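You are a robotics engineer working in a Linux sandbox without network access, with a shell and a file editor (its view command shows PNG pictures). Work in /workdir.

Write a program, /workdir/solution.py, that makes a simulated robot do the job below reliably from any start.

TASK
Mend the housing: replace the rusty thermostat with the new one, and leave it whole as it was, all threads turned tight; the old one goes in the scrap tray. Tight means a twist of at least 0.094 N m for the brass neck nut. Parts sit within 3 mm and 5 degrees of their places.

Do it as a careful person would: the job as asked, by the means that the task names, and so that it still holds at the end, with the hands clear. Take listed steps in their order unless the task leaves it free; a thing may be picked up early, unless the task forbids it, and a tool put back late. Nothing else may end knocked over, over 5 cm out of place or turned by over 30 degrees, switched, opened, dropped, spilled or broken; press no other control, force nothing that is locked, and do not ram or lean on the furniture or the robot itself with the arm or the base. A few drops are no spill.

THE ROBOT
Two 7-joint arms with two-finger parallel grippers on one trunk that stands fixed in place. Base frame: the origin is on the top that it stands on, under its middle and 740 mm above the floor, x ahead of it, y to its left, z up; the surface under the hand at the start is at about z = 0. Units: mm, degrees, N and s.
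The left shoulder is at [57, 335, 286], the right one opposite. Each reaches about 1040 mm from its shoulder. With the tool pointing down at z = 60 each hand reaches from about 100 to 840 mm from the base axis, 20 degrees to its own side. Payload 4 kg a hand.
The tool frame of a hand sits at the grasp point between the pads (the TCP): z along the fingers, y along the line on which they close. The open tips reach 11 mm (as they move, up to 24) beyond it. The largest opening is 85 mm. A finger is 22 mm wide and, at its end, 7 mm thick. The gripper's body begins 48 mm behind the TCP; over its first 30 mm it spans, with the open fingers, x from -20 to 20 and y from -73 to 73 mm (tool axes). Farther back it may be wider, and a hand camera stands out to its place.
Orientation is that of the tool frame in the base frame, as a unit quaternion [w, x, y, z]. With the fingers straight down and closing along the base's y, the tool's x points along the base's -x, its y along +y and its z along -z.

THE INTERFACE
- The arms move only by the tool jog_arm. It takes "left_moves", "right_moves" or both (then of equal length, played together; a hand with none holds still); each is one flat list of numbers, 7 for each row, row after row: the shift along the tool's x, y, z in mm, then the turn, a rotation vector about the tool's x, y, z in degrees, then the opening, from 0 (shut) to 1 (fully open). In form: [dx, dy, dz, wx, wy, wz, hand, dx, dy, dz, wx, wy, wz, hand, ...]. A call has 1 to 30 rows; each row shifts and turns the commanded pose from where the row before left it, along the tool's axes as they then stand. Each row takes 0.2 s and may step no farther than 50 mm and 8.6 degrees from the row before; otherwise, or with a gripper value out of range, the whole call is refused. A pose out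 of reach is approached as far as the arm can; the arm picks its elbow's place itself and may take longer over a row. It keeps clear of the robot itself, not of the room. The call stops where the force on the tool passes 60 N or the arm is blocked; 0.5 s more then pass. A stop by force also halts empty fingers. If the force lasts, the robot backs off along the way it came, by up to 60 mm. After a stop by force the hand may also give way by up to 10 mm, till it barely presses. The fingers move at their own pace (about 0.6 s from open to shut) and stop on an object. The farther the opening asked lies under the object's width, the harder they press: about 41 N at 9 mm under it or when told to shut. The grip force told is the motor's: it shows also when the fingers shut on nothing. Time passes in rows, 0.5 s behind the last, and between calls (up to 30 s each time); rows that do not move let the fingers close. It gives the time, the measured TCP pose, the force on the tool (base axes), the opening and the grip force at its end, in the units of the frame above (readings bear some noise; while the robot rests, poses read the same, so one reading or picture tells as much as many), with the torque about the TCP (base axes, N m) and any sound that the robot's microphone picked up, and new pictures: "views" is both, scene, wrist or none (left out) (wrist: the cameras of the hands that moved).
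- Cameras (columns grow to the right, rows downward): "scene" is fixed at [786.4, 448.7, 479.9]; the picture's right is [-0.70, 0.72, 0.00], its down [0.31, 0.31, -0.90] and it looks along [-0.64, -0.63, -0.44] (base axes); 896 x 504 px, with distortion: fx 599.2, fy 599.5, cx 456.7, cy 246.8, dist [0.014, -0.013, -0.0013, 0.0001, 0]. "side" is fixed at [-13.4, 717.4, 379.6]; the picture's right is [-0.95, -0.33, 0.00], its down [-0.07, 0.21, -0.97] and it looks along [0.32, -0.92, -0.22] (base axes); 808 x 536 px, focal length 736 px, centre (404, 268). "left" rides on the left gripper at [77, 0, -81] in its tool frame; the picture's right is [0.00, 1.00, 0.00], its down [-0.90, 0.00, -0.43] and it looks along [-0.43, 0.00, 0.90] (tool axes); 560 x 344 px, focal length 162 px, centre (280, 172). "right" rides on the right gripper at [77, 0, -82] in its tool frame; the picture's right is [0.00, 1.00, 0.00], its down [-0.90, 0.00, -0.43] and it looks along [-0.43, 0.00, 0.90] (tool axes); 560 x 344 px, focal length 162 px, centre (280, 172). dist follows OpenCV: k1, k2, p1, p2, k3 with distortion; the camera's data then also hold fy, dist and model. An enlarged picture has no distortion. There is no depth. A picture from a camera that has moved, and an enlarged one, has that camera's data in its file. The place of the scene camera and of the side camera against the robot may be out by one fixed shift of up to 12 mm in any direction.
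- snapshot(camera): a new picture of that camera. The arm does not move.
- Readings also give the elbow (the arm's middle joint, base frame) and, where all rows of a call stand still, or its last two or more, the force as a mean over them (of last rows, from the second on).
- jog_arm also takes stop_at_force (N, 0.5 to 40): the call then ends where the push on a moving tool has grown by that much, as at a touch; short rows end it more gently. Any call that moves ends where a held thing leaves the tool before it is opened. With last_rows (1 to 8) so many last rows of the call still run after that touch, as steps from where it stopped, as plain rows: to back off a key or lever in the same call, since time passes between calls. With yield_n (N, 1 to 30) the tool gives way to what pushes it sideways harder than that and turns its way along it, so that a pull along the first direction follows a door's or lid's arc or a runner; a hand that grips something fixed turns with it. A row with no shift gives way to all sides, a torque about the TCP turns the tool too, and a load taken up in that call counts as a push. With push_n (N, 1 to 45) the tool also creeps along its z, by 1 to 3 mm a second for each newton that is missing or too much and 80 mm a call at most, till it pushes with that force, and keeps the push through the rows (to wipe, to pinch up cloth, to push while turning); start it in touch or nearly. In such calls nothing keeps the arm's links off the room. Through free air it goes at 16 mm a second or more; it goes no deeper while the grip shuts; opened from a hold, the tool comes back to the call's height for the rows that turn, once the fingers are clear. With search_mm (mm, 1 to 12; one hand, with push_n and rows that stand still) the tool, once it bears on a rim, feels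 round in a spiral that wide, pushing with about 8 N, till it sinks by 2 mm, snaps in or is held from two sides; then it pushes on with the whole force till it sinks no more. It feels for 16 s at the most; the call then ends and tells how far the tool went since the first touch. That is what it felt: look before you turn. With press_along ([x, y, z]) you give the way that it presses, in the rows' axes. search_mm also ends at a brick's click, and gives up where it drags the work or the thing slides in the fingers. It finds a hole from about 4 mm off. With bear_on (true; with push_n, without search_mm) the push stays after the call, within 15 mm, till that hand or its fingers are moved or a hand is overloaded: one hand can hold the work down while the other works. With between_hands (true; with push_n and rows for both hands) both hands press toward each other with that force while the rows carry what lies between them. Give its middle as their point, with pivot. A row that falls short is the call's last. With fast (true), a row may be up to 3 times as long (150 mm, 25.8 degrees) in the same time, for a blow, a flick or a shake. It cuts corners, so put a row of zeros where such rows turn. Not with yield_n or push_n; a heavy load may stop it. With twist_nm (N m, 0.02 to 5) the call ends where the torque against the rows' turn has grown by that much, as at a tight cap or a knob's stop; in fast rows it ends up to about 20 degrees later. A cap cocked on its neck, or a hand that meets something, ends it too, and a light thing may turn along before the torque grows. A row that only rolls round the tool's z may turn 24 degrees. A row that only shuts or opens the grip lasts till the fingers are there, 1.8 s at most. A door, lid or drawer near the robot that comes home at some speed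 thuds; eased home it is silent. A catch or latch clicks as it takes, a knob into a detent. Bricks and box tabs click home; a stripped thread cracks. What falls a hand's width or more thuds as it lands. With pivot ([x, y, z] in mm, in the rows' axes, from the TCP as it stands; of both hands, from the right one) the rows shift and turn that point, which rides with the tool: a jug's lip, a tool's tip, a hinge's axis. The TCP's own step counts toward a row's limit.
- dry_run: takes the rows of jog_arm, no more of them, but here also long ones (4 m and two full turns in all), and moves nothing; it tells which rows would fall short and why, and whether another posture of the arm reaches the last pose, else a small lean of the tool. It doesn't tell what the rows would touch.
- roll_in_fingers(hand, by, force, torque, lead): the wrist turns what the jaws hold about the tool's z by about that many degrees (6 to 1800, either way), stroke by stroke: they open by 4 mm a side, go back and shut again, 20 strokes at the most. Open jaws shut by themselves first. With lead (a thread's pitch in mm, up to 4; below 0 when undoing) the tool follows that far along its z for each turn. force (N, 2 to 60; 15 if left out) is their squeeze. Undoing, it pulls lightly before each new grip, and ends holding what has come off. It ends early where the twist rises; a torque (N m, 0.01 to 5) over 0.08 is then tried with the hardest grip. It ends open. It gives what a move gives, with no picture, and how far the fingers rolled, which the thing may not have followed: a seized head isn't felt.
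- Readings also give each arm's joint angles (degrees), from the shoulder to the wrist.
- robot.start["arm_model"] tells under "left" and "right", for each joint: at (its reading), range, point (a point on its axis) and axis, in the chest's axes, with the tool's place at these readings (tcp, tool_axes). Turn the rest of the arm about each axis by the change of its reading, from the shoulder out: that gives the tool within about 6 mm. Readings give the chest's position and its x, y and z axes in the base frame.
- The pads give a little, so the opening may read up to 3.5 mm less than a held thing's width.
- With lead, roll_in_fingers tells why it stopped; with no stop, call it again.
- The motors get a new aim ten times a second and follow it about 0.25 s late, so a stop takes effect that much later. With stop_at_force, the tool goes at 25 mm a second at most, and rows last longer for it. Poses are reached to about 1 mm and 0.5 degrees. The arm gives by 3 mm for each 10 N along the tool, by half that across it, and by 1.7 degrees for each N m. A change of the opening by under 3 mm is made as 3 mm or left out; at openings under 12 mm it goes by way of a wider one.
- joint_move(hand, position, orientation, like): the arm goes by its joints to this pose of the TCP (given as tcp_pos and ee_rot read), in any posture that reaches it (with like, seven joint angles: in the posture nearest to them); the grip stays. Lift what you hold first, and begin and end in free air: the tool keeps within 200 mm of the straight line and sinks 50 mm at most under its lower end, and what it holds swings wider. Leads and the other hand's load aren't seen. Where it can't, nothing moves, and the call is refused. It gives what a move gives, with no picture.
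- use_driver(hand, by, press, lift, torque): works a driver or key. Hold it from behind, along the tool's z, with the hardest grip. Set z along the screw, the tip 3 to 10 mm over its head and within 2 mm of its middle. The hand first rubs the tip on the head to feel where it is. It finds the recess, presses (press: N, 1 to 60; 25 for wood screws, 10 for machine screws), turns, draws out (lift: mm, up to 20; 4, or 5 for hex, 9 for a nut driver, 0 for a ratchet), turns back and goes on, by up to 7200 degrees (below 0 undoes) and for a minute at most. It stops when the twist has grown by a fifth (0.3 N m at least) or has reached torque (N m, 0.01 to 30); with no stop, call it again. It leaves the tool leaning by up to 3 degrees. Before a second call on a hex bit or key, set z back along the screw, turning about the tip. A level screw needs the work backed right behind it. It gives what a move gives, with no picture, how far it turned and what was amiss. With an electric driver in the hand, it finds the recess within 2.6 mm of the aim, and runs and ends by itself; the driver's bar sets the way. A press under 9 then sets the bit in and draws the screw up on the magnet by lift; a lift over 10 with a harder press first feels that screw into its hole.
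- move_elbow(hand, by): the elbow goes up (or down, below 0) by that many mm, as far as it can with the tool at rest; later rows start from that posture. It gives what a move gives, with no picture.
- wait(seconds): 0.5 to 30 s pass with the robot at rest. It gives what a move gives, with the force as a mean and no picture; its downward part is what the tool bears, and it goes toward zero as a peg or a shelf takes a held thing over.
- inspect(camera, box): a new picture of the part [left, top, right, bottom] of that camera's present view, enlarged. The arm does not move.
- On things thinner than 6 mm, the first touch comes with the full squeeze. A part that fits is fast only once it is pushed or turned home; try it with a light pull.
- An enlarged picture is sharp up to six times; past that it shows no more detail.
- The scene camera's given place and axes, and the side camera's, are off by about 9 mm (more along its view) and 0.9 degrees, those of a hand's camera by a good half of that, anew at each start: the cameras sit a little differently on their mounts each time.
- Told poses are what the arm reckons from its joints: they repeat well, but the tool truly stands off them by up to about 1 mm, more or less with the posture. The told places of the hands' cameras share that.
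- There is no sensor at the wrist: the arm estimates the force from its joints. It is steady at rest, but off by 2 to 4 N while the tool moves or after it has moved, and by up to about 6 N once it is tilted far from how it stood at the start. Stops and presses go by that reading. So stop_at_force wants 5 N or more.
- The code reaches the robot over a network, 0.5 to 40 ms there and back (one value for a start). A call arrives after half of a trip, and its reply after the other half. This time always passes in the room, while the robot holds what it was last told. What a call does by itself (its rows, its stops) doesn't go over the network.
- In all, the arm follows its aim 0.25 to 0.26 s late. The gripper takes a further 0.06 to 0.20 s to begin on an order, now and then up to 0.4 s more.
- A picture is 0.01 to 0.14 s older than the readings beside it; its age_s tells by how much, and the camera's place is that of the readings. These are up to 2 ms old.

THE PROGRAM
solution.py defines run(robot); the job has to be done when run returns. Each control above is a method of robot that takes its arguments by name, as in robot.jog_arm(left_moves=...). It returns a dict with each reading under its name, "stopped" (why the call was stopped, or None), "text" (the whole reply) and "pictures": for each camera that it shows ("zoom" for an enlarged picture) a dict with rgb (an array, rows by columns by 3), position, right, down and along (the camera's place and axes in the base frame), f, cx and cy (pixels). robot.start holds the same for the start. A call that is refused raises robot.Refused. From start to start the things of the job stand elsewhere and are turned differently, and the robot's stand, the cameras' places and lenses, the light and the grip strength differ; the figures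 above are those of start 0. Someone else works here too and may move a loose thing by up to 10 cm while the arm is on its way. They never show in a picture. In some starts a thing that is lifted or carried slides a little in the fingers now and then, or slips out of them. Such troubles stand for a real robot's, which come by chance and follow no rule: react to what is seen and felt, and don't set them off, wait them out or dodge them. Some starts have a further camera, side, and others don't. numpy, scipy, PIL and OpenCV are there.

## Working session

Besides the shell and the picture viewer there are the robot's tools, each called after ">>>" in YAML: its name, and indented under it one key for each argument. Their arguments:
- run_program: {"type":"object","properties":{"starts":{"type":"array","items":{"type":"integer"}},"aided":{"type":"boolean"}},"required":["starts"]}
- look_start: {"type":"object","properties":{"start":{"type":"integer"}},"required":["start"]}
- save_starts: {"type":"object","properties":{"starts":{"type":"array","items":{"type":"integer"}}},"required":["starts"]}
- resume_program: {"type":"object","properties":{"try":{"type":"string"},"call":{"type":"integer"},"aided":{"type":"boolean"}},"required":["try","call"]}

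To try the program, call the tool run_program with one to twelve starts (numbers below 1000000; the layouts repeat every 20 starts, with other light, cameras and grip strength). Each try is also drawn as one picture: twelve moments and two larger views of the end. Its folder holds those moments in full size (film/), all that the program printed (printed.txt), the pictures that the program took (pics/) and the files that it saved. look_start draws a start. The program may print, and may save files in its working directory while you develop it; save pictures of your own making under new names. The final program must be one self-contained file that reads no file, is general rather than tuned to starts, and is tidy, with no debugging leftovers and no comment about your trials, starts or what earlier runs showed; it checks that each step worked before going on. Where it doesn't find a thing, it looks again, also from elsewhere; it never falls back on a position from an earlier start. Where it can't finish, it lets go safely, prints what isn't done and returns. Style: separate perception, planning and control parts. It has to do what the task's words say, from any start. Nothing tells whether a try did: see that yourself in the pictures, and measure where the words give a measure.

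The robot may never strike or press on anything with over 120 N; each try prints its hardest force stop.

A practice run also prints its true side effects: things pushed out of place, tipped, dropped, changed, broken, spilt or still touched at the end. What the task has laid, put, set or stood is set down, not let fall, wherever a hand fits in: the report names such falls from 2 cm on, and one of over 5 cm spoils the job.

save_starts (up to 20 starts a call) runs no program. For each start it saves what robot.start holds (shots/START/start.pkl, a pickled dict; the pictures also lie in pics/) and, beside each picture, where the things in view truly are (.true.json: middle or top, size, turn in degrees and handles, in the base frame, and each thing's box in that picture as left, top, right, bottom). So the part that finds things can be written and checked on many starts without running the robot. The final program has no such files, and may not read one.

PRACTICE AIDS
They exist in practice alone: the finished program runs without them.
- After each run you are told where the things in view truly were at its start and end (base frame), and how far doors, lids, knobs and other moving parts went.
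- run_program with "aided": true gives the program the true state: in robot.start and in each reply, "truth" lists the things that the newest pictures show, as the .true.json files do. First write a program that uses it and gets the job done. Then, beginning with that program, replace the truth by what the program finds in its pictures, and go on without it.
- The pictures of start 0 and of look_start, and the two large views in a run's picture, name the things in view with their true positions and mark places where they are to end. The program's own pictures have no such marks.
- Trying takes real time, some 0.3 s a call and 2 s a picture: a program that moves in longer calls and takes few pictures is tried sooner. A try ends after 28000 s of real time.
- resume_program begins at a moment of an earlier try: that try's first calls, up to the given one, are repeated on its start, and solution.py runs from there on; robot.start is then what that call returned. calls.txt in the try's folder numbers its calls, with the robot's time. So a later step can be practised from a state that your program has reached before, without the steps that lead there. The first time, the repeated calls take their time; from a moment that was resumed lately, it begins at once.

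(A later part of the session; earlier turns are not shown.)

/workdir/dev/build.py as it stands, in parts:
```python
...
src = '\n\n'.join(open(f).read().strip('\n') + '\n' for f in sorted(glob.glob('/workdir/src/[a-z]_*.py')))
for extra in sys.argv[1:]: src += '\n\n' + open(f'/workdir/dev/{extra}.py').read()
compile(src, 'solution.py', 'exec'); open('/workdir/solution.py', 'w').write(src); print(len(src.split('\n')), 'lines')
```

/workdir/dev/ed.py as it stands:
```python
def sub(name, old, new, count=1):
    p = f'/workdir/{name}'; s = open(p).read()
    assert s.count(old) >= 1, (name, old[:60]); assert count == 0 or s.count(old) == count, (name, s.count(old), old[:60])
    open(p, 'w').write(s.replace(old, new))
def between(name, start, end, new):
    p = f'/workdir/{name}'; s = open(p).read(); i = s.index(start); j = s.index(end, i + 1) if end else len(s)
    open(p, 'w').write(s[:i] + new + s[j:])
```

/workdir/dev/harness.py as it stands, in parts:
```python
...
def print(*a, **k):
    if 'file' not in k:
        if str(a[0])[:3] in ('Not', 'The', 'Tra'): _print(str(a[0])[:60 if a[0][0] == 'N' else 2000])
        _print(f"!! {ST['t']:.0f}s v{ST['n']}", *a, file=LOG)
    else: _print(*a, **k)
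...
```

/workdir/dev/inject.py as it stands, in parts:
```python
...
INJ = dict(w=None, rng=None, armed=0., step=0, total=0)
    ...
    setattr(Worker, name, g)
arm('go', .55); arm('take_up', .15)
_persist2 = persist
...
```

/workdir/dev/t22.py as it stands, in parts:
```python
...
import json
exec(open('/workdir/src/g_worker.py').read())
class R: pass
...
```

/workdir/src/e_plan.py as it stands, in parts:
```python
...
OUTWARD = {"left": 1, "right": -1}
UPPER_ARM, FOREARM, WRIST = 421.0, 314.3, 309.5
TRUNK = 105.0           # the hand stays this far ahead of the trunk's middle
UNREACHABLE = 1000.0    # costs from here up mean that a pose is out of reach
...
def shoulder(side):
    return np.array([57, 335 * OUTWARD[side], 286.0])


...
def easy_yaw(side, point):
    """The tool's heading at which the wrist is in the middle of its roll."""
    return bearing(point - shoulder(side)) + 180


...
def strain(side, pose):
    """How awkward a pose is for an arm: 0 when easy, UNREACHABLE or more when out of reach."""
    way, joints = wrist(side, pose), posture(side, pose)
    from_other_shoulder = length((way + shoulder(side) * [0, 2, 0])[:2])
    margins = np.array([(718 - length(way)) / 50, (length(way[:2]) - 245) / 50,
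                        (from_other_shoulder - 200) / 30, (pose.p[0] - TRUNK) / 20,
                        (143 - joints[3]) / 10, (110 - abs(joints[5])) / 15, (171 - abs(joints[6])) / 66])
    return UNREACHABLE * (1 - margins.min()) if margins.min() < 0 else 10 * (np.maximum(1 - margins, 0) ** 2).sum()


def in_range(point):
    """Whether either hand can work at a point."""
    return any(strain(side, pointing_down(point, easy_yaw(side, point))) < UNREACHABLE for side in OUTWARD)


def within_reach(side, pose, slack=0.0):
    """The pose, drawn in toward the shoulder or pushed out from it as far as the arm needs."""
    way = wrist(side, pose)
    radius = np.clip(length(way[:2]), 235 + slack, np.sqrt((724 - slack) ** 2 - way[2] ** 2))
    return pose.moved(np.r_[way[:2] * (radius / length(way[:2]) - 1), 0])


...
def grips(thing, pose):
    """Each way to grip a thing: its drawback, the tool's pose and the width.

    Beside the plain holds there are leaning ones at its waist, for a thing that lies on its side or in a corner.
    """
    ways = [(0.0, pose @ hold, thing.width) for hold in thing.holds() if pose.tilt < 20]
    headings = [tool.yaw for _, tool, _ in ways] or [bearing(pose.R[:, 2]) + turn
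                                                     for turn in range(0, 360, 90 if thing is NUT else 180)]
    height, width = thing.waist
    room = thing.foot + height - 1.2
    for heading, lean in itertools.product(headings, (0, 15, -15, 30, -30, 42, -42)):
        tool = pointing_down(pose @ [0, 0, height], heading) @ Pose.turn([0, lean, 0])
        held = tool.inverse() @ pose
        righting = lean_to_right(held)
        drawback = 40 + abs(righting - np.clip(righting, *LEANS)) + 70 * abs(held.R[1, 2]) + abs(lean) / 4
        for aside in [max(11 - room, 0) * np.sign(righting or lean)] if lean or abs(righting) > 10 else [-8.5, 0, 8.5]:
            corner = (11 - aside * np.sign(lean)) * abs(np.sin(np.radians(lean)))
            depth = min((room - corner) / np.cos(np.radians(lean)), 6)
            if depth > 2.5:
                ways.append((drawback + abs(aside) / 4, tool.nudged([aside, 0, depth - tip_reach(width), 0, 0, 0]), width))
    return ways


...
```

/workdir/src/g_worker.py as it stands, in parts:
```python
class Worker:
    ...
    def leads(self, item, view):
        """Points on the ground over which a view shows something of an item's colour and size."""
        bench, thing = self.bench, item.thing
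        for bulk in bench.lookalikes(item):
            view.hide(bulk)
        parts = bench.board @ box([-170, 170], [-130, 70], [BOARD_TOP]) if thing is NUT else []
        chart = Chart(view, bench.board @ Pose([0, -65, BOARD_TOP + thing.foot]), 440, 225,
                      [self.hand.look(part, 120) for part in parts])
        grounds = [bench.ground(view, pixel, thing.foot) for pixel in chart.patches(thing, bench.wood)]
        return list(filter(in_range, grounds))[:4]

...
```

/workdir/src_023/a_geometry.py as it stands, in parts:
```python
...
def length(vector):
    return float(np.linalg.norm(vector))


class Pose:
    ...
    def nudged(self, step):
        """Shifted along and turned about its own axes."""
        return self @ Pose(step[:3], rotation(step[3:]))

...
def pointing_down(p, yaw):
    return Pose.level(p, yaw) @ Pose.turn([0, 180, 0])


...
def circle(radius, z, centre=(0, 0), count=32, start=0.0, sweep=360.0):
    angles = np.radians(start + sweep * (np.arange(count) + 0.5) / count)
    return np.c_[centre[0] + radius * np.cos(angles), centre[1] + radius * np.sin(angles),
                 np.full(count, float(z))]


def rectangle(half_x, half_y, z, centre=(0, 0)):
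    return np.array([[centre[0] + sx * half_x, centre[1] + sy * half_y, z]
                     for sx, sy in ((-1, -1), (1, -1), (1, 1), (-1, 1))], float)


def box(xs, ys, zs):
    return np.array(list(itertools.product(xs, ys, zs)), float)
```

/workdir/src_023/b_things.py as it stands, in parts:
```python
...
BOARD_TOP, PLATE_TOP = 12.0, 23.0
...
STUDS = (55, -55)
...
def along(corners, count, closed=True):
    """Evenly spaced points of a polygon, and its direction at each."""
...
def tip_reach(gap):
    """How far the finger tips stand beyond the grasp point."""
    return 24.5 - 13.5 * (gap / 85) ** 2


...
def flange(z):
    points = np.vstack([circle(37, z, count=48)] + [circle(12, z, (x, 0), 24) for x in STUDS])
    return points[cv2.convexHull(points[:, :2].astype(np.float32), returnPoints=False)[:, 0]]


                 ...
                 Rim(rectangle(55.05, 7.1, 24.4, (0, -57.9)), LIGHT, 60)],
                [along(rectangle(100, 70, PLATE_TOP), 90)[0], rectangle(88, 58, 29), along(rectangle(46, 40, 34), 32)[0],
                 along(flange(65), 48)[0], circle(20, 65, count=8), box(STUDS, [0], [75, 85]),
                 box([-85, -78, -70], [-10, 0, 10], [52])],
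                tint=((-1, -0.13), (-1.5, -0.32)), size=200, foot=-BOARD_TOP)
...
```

```bash
cd /workdir && python - <<'EOF'
import sys; sys.path.insert(0,'/workdir/dev')
from ed import *
sub('src/e_plan.py', '''                ways.append((drawback + abs(aside) / 4, tool.nudged([aside, 0, depth - tip_reach(width), 0, 0, 0]), width))
''', '''                step = [aside, 0, depth - tip_reach(width), 0, 0, 0]
                ways.append((drawback + abs(aside) / 4, tool.nudged(step), width))
''')
sub('src/b_things.py', '''                [along(rectangle(100, 70, PLATE_TOP), 90)[0], rectangle(88, 58, 29), along(rectangle(46, 40, 34), 32)[0],
                 along(flange(65), 48)[0], circle(20, 65, count=8), box(STUDS, [0], [75, 85]),
                 box([-85, -78, -70], [-10, 0, 10], [52])],''', '''                [along(rectangle(100, 70, PLATE_TOP), 90)[0], rectangle(88, 58, 29),
                 along(rectangle(46, 40, 34), 32)[0], along(flange(65), 48)[0], circle(20, 65, count=8),
                 box(STUDS, [0], [75, 85]), box([-85, -78, -70], [-10, 0, 10], [52])],''')
EOF
python dev/build.py; awk 'length>120{print FILENAME": "FNR": "length}' src/*
```

```text
1698 lines
```

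>>> run_program:
  starts: [500,501,502,503,504,505,506,507,508,509,510,511]

```text
start 500: the program ran to its end; ended at 881 s after 524 calls; force stops 0; side effects: none; picture: runs/024_start500/film.png
truly, at the start (base frame, mm): new thermostat middle [397.0, 87.0, 35.0], turned -8.0 degrees; outlet neck middle [218.0, 20.0, 107.0], turned -90.0 degrees; brass neck nut middle [217.0, 75.0, 81.0], turned -90.0 degrees; brass neck nut middle [217.0, -35.0, 81.0], turned -90.0 degrees; scrap tray top [340.0, -185.0, 16.0], turned -90.0 degrees; thermostat leaflet middle [550.0, 20.0, 133.0], turned -90.0 degrees; scrap tray middle [340.0, -185.0, 26.0], turned -90.0 degrees; thermostat job board middle [290.0, 20.0, 20.0], turned -90.0 degrees; water housing middle [217.0, 20.0, 49.0], turned -90.0 degrees
truly, at the end (base frame, mm): new thermostat middle [217.0, 21.0, 59.0], turned -90.0 degrees; outlet neck middle [218.0, 20.0, 107.0], turned -90.0 degrees; brass neck nut middle [217.0, 76.0, 82.0], turned 12.0 degrees; brass neck nut middle [217.0, -34.0, 81.0], turned -38.0 degrees; rusty thermostat middle [340.0, -185.0, 39.0], turned -90.0 degrees; scrap tray top [340.0, -185.0, 16.0], turned -90.0 degrees; water housing middle [217.0, 21.0, 49.0], turned -90.0 degrees; thermostat leaflet middle [550.0, 20.0, 133.0], turned -90.0 degrees; thermostat job board middle [290.0, 20.0, 20.0], turned -90.0 degrees
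While trying to screw the first nut on: the nut does not follow the fingers
While trying to screw the second nut on: the nut does not follow the fingers
the first nut: 0.30 N m, -0.2 mm above its seat
the second nut: 0.25 N m, -0.1 mm above its seat
The housing is mended.

start 501: the program ran to its end; ended at 771 s after 371 calls; force stops 0; side effects: none; picture: runs/024_start501/film.png
truly, at the start (base frame, mm): new thermostat middle [398.0, 166.0, 35.0], turned -132.0 degrees; outlet neck middle [218.0, 20.0, 107.0], turned -90.0 degrees; brass neck nut middle [217.0, 75.0, 81.0], turned -90.0 degrees; brass neck nut middle [217.0, -35.0, 81.0], turned -90.0 degrees; scrap tray top [340.0, -185.0, 16.0], turned -90.0 degrees; thermostat leaflet middle [554.0, 10.0, 133.0], turned -90.0 degrees; scrap tray middle [340.0, -185.0, 26.0], turned -90.0 degrees; water housing middle [217.0, 20.0, 49.0], turned -90.0 degrees; thermostat job board middle [290.0, 20.0, 20.0], turned -90.0 degrees
truly, at the end (base frame, mm): new thermostat middle [216.0, 19.0, 59.0], turned -90.0 degrees; outlet neck middle [217.0, 19.0, 107.0], turned -90.0 degrees; brass neck nut middle [217.0, 75.0, 81.0], turned -50.0 degrees; brass neck nut middle [217.0, -35.0, 81.0], turned -160.0 degrees; rusty thermostat middle [342.0, -185.0, 39.0], turned -90.0 degrees; scrap tray top [340.0, -185.0, 16.0], turned -90.0 degrees; water housing middle [217.0, 20.0, 49.0], turned -90.0 degrees; thermostat leaflet middle [554.0, 10.0, 133.0], turned -90.0 degrees; thermostat job board middle [290.0, 20.0, 20.0], turned -90.0 degrees
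the first nut: 0.27 N m, -0.5 mm above its seat
the second nut: 0.32 N m, -0.5 mm above its seat
The housing is mended.

start 502: the program ran to its end; ended at 778 s after 371 calls; force stops 0; side effects: none; picture: runs/024_start502/film.png
truly, at the start (base frame, mm): new thermostat middle [395.0, 79.0, 35.0], turned 177.0 degrees; outlet neck middle [268.0, 20.0, 107.0], turned -90.0 degrees; brass neck nut middle [267.0, 75.0, 81.0], turned -90.0 degrees; brass neck nut middle [267.0, -35.0, 81.0], turned -90.0 degrees; scrap tray top [390.0, -185.0, 16.0], turned -90.0 degrees; scrap tray middle [390.0, -185.0, 26.0], turned -90.0 degrees; thermostat leaflet middle [600.0, 20.0, 133.0], turned -90.0 degrees; thermostat job board middle [340.0, 20.0, 20.0], turned -90.0 degrees; water housing middle [267.0, 20.0, 49.0], turned -90.0 degrees
truly, at the end (base frame, mm): new thermostat middle [267.0, 21.0, 59.0], turned 90.0 degrees; outlet neck middle [268.0, 20.0, 107.0], turned -90.0 degrees; brass neck nut middle [267.0, 75.0, 82.0], turned -45.0 degrees; brass neck nut middle [267.0, -35.0, 82.0], turned -34.0 degrees; rusty thermostat middle [390.0, -186.0, 39.0], turned -90.0 degrees; scrap tray top [390.0, -185.0, 16.0], turned -90.0 degrees; water housing middle [267.0, 20.0, 49.0], turned -90.0 degrees; thermostat leaflet middle [600.0, 20.0, 133.0], turned -90.0 degrees; thermostat job board middle [340.0, 20.0, 20.0], turned -90.0 degrees
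the first nut: 0.20 N m, -0.5 mm above its seat
the second nut: 0.19 N m, -0.4 mm above its seat
The housing is mended.

start 503: the program ran to its end; ended at 785 s after 377 calls; force stops 0; side effects: none; picture: runs/024_start503/film.png
truly, at the start (base frame, mm): new thermostat middle [391.0, 167.0, 35.0], turned -152.0 degrees; outlet neck middle [218.0, 20.0, 107.0], turned -90.0 degrees; brass neck nut middle [217.0, 75.0, 81.0], turned -90.0 degrees; brass neck nut middle [217.0, -35.0, 81.0], turned -90.0 degrees; scrap tray top [340.0, -185.0, 16.0], turned -90.0 degrees; thermostat leaflet middle [550.0, 20.0, 133.0], turned -90.0 degrees; scrap tray middle [340.0, -185.0, 26.0], turned -90.0 degrees; thermostat job board middle [290.0, 20.0, 20.0], turned -90.0 degrees; water housing middle [217.0, 20.0, 49.0], turned -90.0 degrees
truly, at the end (base frame, mm): new thermostat middle [217.0, 20.0, 59.0], turned -90.0 degrees; outlet neck middle [218.0, 20.0, 107.0], turned -90.0 degrees; brass neck nut middle [217.0, 76.0, 81.0], turned -56.0 degrees; brass neck nut middle [217.0, -34.0, 81.0], turned -166.0 degrees; rusty thermostat middle [339.0, -185.0, 39.0], turned -90.0 degrees; scrap tray top [340.0, -185.0, 16.0], turned -90.0 degrees; water housing middle [217.0, 21.0, 49.0], turned -90.0 degrees; thermostat leaflet middle [550.0, 20.0, 133.0], turned -90.0 degrees; thermostat job board middle [290.0, 20.0, 20.0], turned -90.0 degrees
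the first nut: 0.24 N m, -0.4 mm above its seat
the second nut: 0.41 N m, 0.0 mm above its seat
The housing is mended.

start 504: the program ran to its end; ended at 834 s after 447 calls; force stops 0; side effects: none; picture: runs/024_start504/film.png
truly, at the start (base frame, mm): new thermostat middle [351.0, 294.0, 35.0], turned 136.0 degrees; outlet neck middle [218.0, 20.0, 107.0], turned -90.0 degrees; brass neck nut middle [217.0, 75.0, 81.0], turned -90.0 degrees; brass neck nut middle [217.0, -35.0, 81.0], turned -90.0 degrees; scrap tray top [340.0, -185.0, 16.0], turned -90.0 degrees; scrap tray middle [340.0, -185.0, 26.0], turned -90.0 degrees; thermostat leaflet middle [550.0, 20.0, 133.0], turned -90.0 degrees; thermostat job board middle [290.0, 20.0, 20.0], turned -90.0 degrees; water housing middle [217.0, 20.0, 49.0], turned -90.0 degrees
truly, at the end (base frame, mm): new thermostat middle [217.0, 20.0, 59.0], turned 90.0 degrees; outlet neck middle [218.0, 20.0, 107.0], turned -90.0 degrees; brass neck nut middle [217.0, 75.0, 81.0], turned -54.0 degrees; brass neck nut middle [217.0, -35.0, 81.0], turned -45.0 degrees; rusty thermostat middle [340.0, -185.0, 39.0], turned -90.0 degrees; scrap tray top [340.0, -185.0, 16.0], turned -90.0 degrees; water housing middle [217.0, 20.0, 49.0], turned -90.0 degrees; thermostat leaflet middle [550.0, 20.0, 133.0], turned -90.0 degrees; thermostat job board middle [290.0, 20.0, 20.0], turned -90.0 degrees
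While trying to screw the first nut on: the nut does not follow the fingers
the first nut: 0.26 N m, 0.0 mm above its seat
the second nut: 0.31 N m, 0.0 mm above its seat
The housing is mended.

start 505: the program ran to its end; ended at 626 s after 398 calls; force stops 0; side effects: none; picture: runs/024_start505/film.png
truly, at the start (base frame, mm): new thermostat middle [457.0, 110.0, 35.0], turned 35.0 degrees; outlet neck middle [530.0, -32.0, 107.0], turned 0.0 degrees; brass neck nut middle [475.0, -33.0, 81.0], turned 0.0 degrees; brass neck nut middle [585.0, -33.0, 81.0], turned 0.0 degrees; scrap tray top [735.0, 90.0, 16.0], turned 0.0 degrees; water housing middle [530.0, -33.0, 49.0], turned 0.0 degrees; thermostat leaflet middle [493.0, 306.0, 133.0], turned 0.0 degrees; thermostat job board middle [530.0, 40.0, 20.0], turned 0.0 degrees
truly, at the end (base frame, mm): new thermostat middle [457.0, 110.0, 35.0], turned 35.0 degrees; outlet neck middle [530.0, -32.0, 107.0], turned 0.0 degrees; brass neck nut middle [475.0, -33.0, 81.0], turned 0.0 degrees; brass neck nut middle [585.0, -33.0, 81.0], turned 0.0 degrees; scrap tray top [735.0, 90.0, 16.0], turned 0.0 degrees; thermostat leaflet middle [493.0, 306.0, 133.0], turned 0.0 degrees; water housing middle [530.0, -33.0, 49.0], turned 0.0 degrees; thermostat job board middle [530.0, 40.0, 20.0], turned 0.0 degrees
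While trying to find the housing, the tray and the new thermostat: the scrap tray is not to be seen
While trying to find the housing, the tray and the new thermostat: the scrap tray is not to be seen
While trying to find the housing, the tray and the new thermostat: the scrap tray is not to be seen
While trying to find the housing, the tray and the new thermostat: the scrap tray is not to be seen
While trying to find the housing, the tray and the new thermostat: the scrap tray is not to be seen
While trying to find the housing, the tray and the new thermostat: the scrap tray is not to be seen
While trying to find the housing, the tray and the new thermostat: the scrap tray is not to be seen
While trying to find the housing, the tray and the new thermostat: the scrap tray is not to be seen
While trying to find the housing, the tray and the new thermostat: the scrap tray is not to be seen
While trying to find the housing, the tray and the new thermostat: the scrap tray is not to be seen
Not done: find the housing, the tray and the new thermostat; take the first nut off; take the second nut off; take the outlet neck off; put the rusty thermostat in the scrap tray; fit the new thermostat; fit the outlet neck; screw the first nut on; screw the second nut on; tighten the first nut; tighten the second nut; see that the rusty thermostat is in the scrap tray

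start 506: the program ran to its end; ended at 817 s after 388 calls; force stops 0; side effects: none; picture: runs/024_start506/film.png
truly, at the start (base frame, mm): new thermostat middle [415.0, 263.0, 36.0], turned -56.0 degrees; outlet neck middle [268.0, 20.0, 107.0], turned -90.0 degrees; brass neck nut middle [267.0, 75.0, 81.0], turned -90.0 degrees; brass neck nut middle [267.0, -35.0, 81.0], turned -90.0 degrees; scrap tray top [390.0, -185.0, 16.0], turned -90.0 degrees; scrap tray middle [390.0, -185.0, 26.0], turned -90.0 degrees; water housing middle [267.0, 20.0, 49.0], turned -90.0 degrees; thermostat job board middle [340.0, 20.0, 20.0], turned -90.0 degrees; thermostat leaflet middle [600.0, 20.0, 133.0], turned -90.0 degrees
truly, at the end (base frame, mm): outlet neck middle [268.0, 19.0, 107.0], turned -90.0 degrees; brass neck nut middle [267.0, 75.0, 82.0], turned -44.0 degrees; brass neck nut middle [267.0, -35.0, 82.0], turned -155.0 degrees; rusty thermostat middle [390.0, -185.0, 39.0], turned -90.0 degrees; scrap tray top [390.0, -185.0, 16.0], turned -90.0 degrees; water housing middle [267.0, 20.0, 49.0], turned -90.0 degrees; thermostat leaflet middle [600.0, 20.0, 133.0], turned -90.0 degrees; thermostat job board middle [340.0, 20.0, 20.0], turned -90.0 degrees
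the first nut: 0.25 N m, -0.0 mm above its seat
the second nut: 0.21 N m, 0.4 mm above its seat
The housing is mended.

start 507: the program ran to its end; ended at 827 s after 443 calls; force stops 0; side effects: none; picture: runs/024_start507/film.png
truly, at the start (base frame, mm): new thermostat middle [352.0, 138.0, 35.0], turned -127.0 degrees; outlet neck middle [218.0, 20.0, 107.0], turned -90.0 degrees; brass neck nut middle [217.0, 75.0, 81.0], turned -90.0 degrees; brass neck nut middle [217.0, -35.0, 81.0], turned -90.0 degrees; scrap tray top [340.0, -185.0, 16.0], turned -90.0 degrees; thermostat leaflet middle [550.0, 20.0, 133.0], turned -90.0 degrees; scrap tray middle [340.0, -185.0, 26.0], turned -90.0 degrees; thermostat job board middle [290.0, 20.0, 20.0], turned -90.0 degrees; water housing middle [217.0, 20.0, 49.0], turned -90.0 degrees
truly, at the end (base frame, mm): new thermostat middle [217.0, 20.0, 59.0], turned -90.0 degrees; outlet neck middle [218.0, 20.0, 107.0], turned -90.0 degrees; brass neck nut middle [217.0, 75.0, 81.0], turned -50.0 degrees; brass neck nut middle [217.0, -35.0, 81.0], turned -161.0 degrees; rusty thermostat middle [340.0, -186.0, 39.0], turned -90.0 degrees; scrap tray top [340.0, -185.0, 16.0], turned -90.0 degrees; water housing middle [217.0, 20.0, 49.0], turned -90.0 degrees; thermostat leaflet middle [550.0, 20.0, 133.0], turned -90.0 degrees; thermostat job board middle [290.0, 20.0, 20.0], turned -90.0 degrees
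While trying to screw the first nut on: the nut does not follow the fingers
the first nut: 0.27 N m, 0.2 mm above its seat
the second nut: 0.32 N m, 0.4 mm above its seat
The housing is mended.

start 508: the program ran to its end; ended at 1738 s after 687 calls; force stops 0; side effects: none; picture: runs/024_start508/film.png
truly, at the start (base frame, mm): new thermostat middle [379.0, 122.0, 35.0], turned -115.0 degrees; outlet neck middle [218.0, 20.0, 107.0], turned -90.0 degrees; brass neck nut middle [217.0, 75.0, 81.0], turned -90.0 degrees; brass neck nut middle [217.0, -35.0, 81.0], turned -90.0 degrees; scrap tray top [340.0, -185.0, 16.0], turned -90.0 degrees; thermostat leaflet middle [553.0, -34.0, 133.0], turned -90.0 degrees; scrap tray middle [340.0, -185.0, 26.0], turned -90.0 degrees; thermostat job board middle [290.0, 20.0, 20.0], turned -90.0 degrees; water housing middle [217.0, 20.0, 49.0], turned -90.0 degrees
truly, at the end (base frame, mm): new thermostat middle [379.0, 122.0, 35.0], turned -115.0 degrees; outlet neck middle [188.0, -206.0, 54.0], turned 90.0 degrees; brass neck nut middle [335.0, 65.0, 19.0], turned -60.0 degrees; brass neck nut middle [216.0, -130.0, 19.0], turned -60.0 degrees; rusty thermostat middle [217.0, 20.0, 59.0], turned -90.0 degrees; scrap tray top [340.0, -185.0, 16.0], turned -90.0 degrees; water housing middle [217.0, 20.0, 49.0], turned -90.0 degrees; thermostat job board middle [290.0, 20.0, 20.0], turned -90.0 degrees
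While trying to take the outlet neck off: stopped in row 8 (left hand): the held thing left the tool
While trying to take the outlet neck off: the outlet neck is not to be seen
While trying to take the outlet neck off: the outlet neck is not to be seen
While trying to take the outlet neck off: the outlet neck is not to be seen
While trying to take the outlet neck off: the outlet neck is not to be seen
While trying to take the outlet neck off: the outlet neck is not to be seen
While trying to take the outlet neck off: the outlet neck is not to be seen
While trying to take the outlet neck off: the outlet neck is not to be seen
While trying to take the outlet neck off: the outlet neck is not to be seen
While trying to take the outlet neck off: the outlet neck is not to be seen
Not done: take the outlet neck off; put the rusty thermostat in the scrap tray; fit the new thermostat; fit the outlet neck; screw the first nut on; screw the second nut on; tighten the first nut; tighten the second nut; see that the rusty thermostat is in the scrap tray

start 509: the program ran to its end; ended at 628 s after 398 calls; force stops 0; side effects: none; picture: runs/024_start509/film.png
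truly, at the start (base frame, mm): new thermostat middle [262.0, 58.0, 35.0], turned -147.0 degrees; outlet neck middle [530.0, -32.0, 107.0], turned 0.0 degrees; brass neck nut middle [475.0, -33.0, 81.0], turned 0.0 degrees; brass neck nut middle [585.0, -33.0, 81.0], turned 0.0 degrees; scrap tray top [735.0, 90.0, 16.0], turned 0.0 degrees; water housing middle [530.0, -33.0, 49.0], turned 0.0 degrees; thermostat leaflet middle [530.0, 300.0, 133.0], turned 0.0 degrees; thermostat job board middle [530.0, 40.0, 20.0], turned 0.0 degrees
truly, at the end (base frame, mm): new thermostat middle [262.0, 58.0, 35.0], turned -147.0 degrees; outlet neck middle [530.0, -32.0, 107.0], turned 0.0 degrees; brass neck nut middle [475.0, -33.0, 81.0], turned 0.0 degrees; brass neck nut middle [585.0, -33.0, 81.0], turned 0.0 degrees; scrap tray top [735.0, 90.0, 16.0], turned 0.0 degrees; thermostat leaflet middle [530.0, 300.0, 133.0], turned 0.0 degrees; water housing middle [530.0, -33.0, 49.0], turned 0.0 degrees; thermostat job board middle [530.0, 40.0, 20.0], turned 0.0 degrees; scrap tray middle [735.0, 90.0, 26.0], turned 0.0 degrees
While trying to find the housing, the tray and the new thermostat: the scrap tray is not to be seen
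While trying to find the housing, the tray and the new thermostat: the scrap tray is not to be seen
While trying to find the housing, the tray and the new thermostat: the scrap tray is not to be seen
While trying to find the housing, the tray and the new thermostat: the scrap tray is not to be seen
While trying to find the housing, the tray and the new thermostat: the scrap tray is not to be seen
While trying to find the housing, the tray and the new thermostat: the scrap tray is not to be seen
While trying to find the housing, the tray and the new thermostat: the scrap tray is not to be seen
While trying to find the housing, the tray and the new thermostat: the scrap tray is not to be seen
While trying to find the housing, the tray and the new thermostat: the scrap tray is not to be seen
While trying to find the housing, the tray and the new thermostat: the scrap tray is not to be seen
Not done: find the housing, the tray and the new thermostat; take the first nut off; take the second nut off; take the outlet neck off; put the rusty thermostat in the scrap tray; fit the new thermostat; fit the outlet neck; screw the first nut on; screw the second nut on; tighten the first nut; tighten the second nut; see that the rusty thermostat is in the scrap tray

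start 510: the program ran to its end; ended at 783 s after 374 calls; force stops 0; side effects: none; picture: runs/024_start510/film.png
truly, at the start (base frame, mm): new thermostat middle [405.0, 117.0, 35.0], turned 72.0 degrees; outlet neck middle [430.0, -32.0, 107.0], turned 0.0 degrees; brass neck nut middle [375.0, -33.0, 81.0], turned 0.0 degrees; brass neck nut middle [485.0, -33.0, 81.0], turned 0.0 degrees; scrap tray top [635.0, 90.0, 16.0], turned 0.0 degrees; thermostat leaflet middle [430.0, 300.0, 133.0], turned 0.0 degrees; thermostat job board middle [430.0, 40.0, 20.0], turned 0.0 degrees; water housing middle [430.0, -33.0, 49.0], turned 0.0 degrees; scrap tray middle [635.0, 90.0, 26.0], turned 0.0 degrees
truly, at the end (base frame, mm): new thermostat middle [430.0, -33.0, 59.0], turned 0.0 degrees; outlet neck middle [431.0, -33.0, 107.0], turned 0.0 degrees; brass neck nut middle [375.0, -33.0, 81.0], turned 95.0 degrees; brass neck nut middle [485.0, -33.0, 81.0], turned 44.0 degrees; rusty thermostat middle [636.0, 89.0, 39.0], turned 0.0 degrees; scrap tray top [635.0, 90.0, 16.0], turned 0.0 degrees; water housing middle [430.0, -33.0, 49.0], turned 0.0 degrees; thermostat leaflet middle [430.0, 300.0, 133.0], turned 0.0 degrees; thermostat job board middle [430.0, 40.0, 20.0], turned 0.0 degrees
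the first nut: 0.40 N m, 0.4 mm above its seat
the second nut: 0.35 N m, 0.2 mm above its seat
The housing is mended.

start 511: the program ran to its end; ended at 780 s after 379 calls; force stops 0; side effects: none; picture: runs/024_start511/film.png
truly, at the start (base frame, mm): new thermostat middle [397.0, 285.0, 35.0], turned -162.0 degrees; outlet neck middle [218.0, 20.0, 107.0], turned -90.0 degrees; brass neck nut middle [217.0, 75.0, 81.0], turned -90.0 degrees; brass neck nut middle [217.0, -35.0, 81.0], turned -90.0 degrees; scrap tray top [340.0, -185.0, 16.0], turned -90.0 degrees; thermostat leaflet middle [550.0, 20.0, 133.0], turned -90.0 degrees; scrap tray middle [340.0, -185.0, 26.0], turned -90.0 degrees; thermostat job board middle [290.0, 20.0, 20.0], turned -90.0 degrees; water housing middle [217.0, 20.0, 49.0], turned -90.0 degrees
truly, at the end (base frame, mm): new thermostat middle [217.0, 21.0, 59.0], turned 90.0 degrees; outlet neck middle [217.0, 21.0, 107.0], turned -90.0 degrees; brass neck nut middle [217.0, 76.0, 82.0], turned -43.0 degrees; brass neck nut middle [216.0, -34.0, 82.0], turned -35.0 degrees; rusty thermostat middle [340.0, -185.0, 39.0], turned -89.0 degrees; scrap tray top [340.0, -185.0, 16.0], turned -90.0 degrees; water housing middle [216.0, 21.0, 49.0], turned -90.0 degrees; thermostat leaflet middle [550.0, 20.0, 133.0], turned -90.0 degrees; thermostat job board middle [290.0, 20.0, 20.0], turned -90.0 degrees
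While trying to fit the outlet neck: the outlet neck has left the fingers
the first nut: 0.20 N m, -1.1 mm above its seat
the second nut: 0.22 N m, -0.4 mm above its seat
The housing is mended.
```

```bash
cd /workdir && cd dev && python - <<'EOF'
from t12 import *
print(in_range(np.array([735,90,16.])), [strain(s, pointing_down(np.array([735,90,16.]), easy_yaw(s, np.array([735,90,16.])))) for s in OUTWARD])
EOF
ls ../runs/024_start508 ../runs/024_start508/pics | head -30; ls ../runs/024_start508/pics | wc -l; grep -n "left the tool" ../runs/024_start508/calls.txt | cut -c1-200
```

```text
False [np.float64(1079.795704926023), np.float64(2663.3485888562022)]
../runs/024_start508:
calls.txt
film
film.png
pics
printed.txt
solution.py

../runs/024_start508/pics:
000_left.json
000_left.png
000_right.json
000_right.png
000_scene.json
000_scene.png
000_side.json
000_side.png
008_left.json
008_left.png
009_zoom.json
009_zoom.png
011_zoom.json
011_zoom.png
014_zoom.json
014_zoom.png
016_zoom.json
016_zoom.png
019_zoom.json
019_zoom.png
021_zoom.json
708
```

View /workdir/runs/024_start508/film.png

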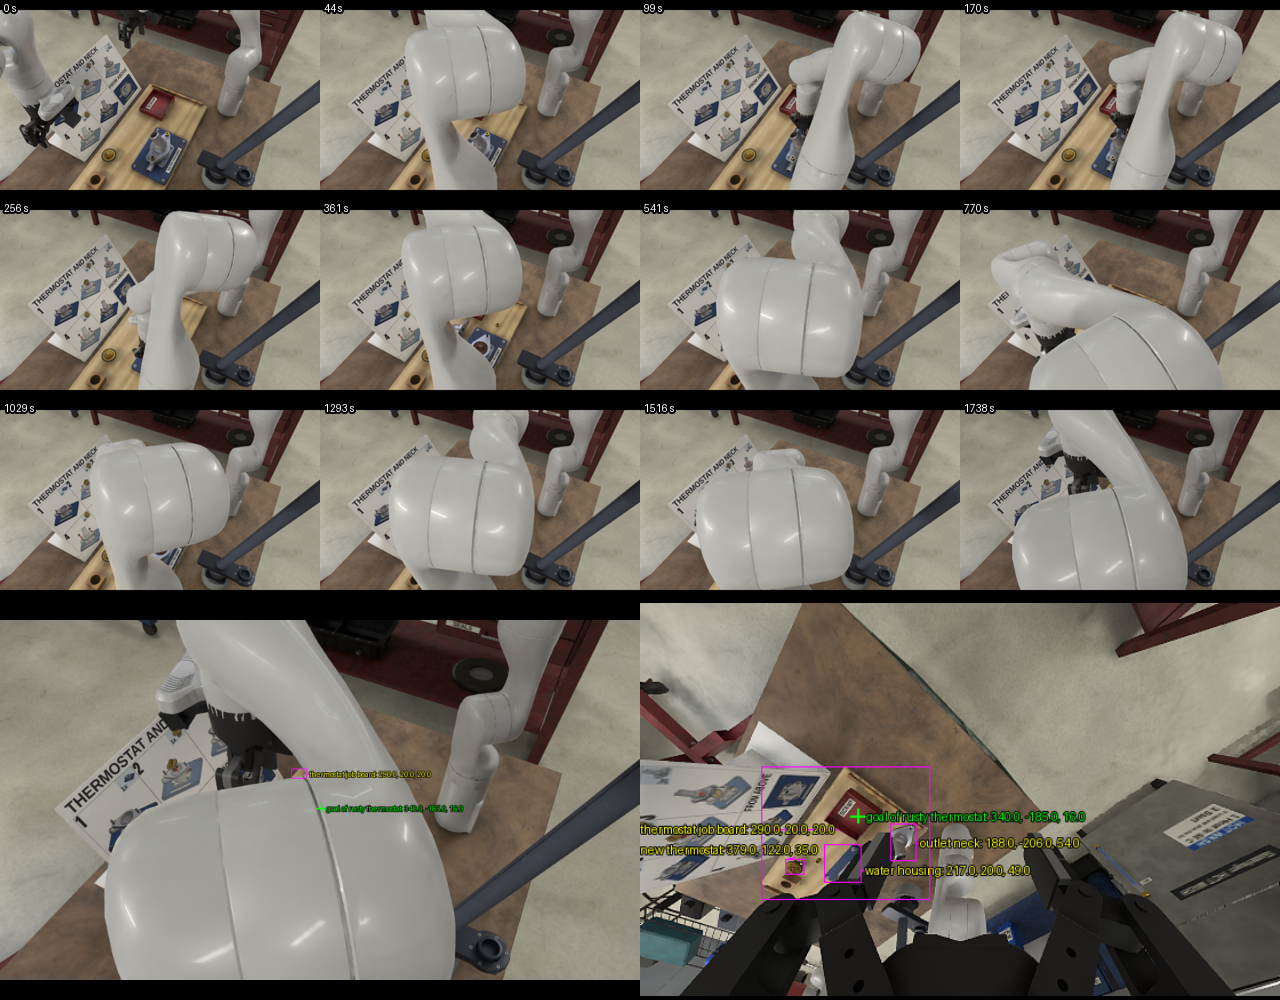

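```bash
cd /workdir/dev && python - <<'EOF'
from t12 import *
p=np.array([188,-206,12.]); print(in_range(p), [strain(s, pointing_down(p+[0,0,43], easy_yaw(s, p))) for s in OUTWARD])
EOF
awk '$0 ~ /^ *(9[0-9]|1[0-3][0-9])[ :.]/' ../runs/024_start508/calls.txt | cut -c1-170 | sed -n 1,60p | tail -22; head -3 ../runs/024_start508/calls.txt | cut -c1-200
```

```text
False [np.float64(1538.2265896341937), np.float64(2222.935953780516)]
118 301.0 s jog_arm
119 304.3 s jog_arm
120 305.0 s jog_arm
121 305.8 s jog_arm
122 308.9 s jog_arm
123 309.6 s jog_arm
124 310.3 s jog_arm
125 313.6 s jog_arm
126 314.3 s jog_arm
127 315.0 s jog_arm
128 318.3 s jog_arm
129 319.0 s jog_arm
130 320.1 s jog_arm
131 320.2 s inspect
132 324.8 s jog_arm
133 325.8 s move_elbow
134 325.8 s inspect
135 326.6 s jog_arm
136 329.2 s jog_arm
137 330.1 s jog_arm
138 331.4 s jog_arm
139 331.4 s inspect
1 1.2 s jog_arm
2 9.0 s joint_move
3 10.1 s jog_arm
```

```bash
cd /workdir && python - <<'EOF'
import sys; sys.path.insert(0,'/workdir/dev')
from ed import *
P, W = 'src/e_plan.py', 'src/g_worker.py'
between(P, 'def in_range(point)', 'def within_reach', '''def clear_of_robot(point):
    return point[0] > TRUNK and all(length((point - shoulder(side))[:2]) > TRUNK for side in OUTWARD)


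''')
sub(W, 'filter(in_range, grounds)', 'filter(clear_of_robot, grounds)')
sub(P, "TRUNK = 105.0           # the hand stays this far ahead of the trunk's middle", "TRUNK = 105.0           # the room that the trunk and the arms' feet take round their middles")
sub(P, '(from_other_shoulder - 200) / 30', '(from_other_shoulder - 200) / 70')
EOF
cat > dev/necks.py <<'EOF'
# ---- practice: drop the neck again and again
_steps = steps
def steps(bench):
    s = _steps(bench)
    return s[:4] + [s[6], s[3]] * 4
def arm2(name, p):
    f = getattr(Worker, name)
    def g(self, *a, **k):
        if self.load is not self.bench.neck and name == 'go' or name == 'take_up' and a[0] is not self.bench.neck:
            keep = INJ['step']; INJ['step'] = 9
            try: return f(self, *a, **k)
            finally: INJ['step'] = keep
        return f(self, *a, **k)
    setattr(Worker, name, g)
arm2('go', 0); arm2('take_up', 0)
EOF
sed -i "s/^arm('go', .55); arm('take_up', .15)/arm('go', .9); arm('take_up', .1)/" dev/inject.py
python dev/build.py harness inject necks; cd dev; python t22.py | awk '{print}' | grep -v "d0.*d0.*d0"
```

```text
1834 lines
```

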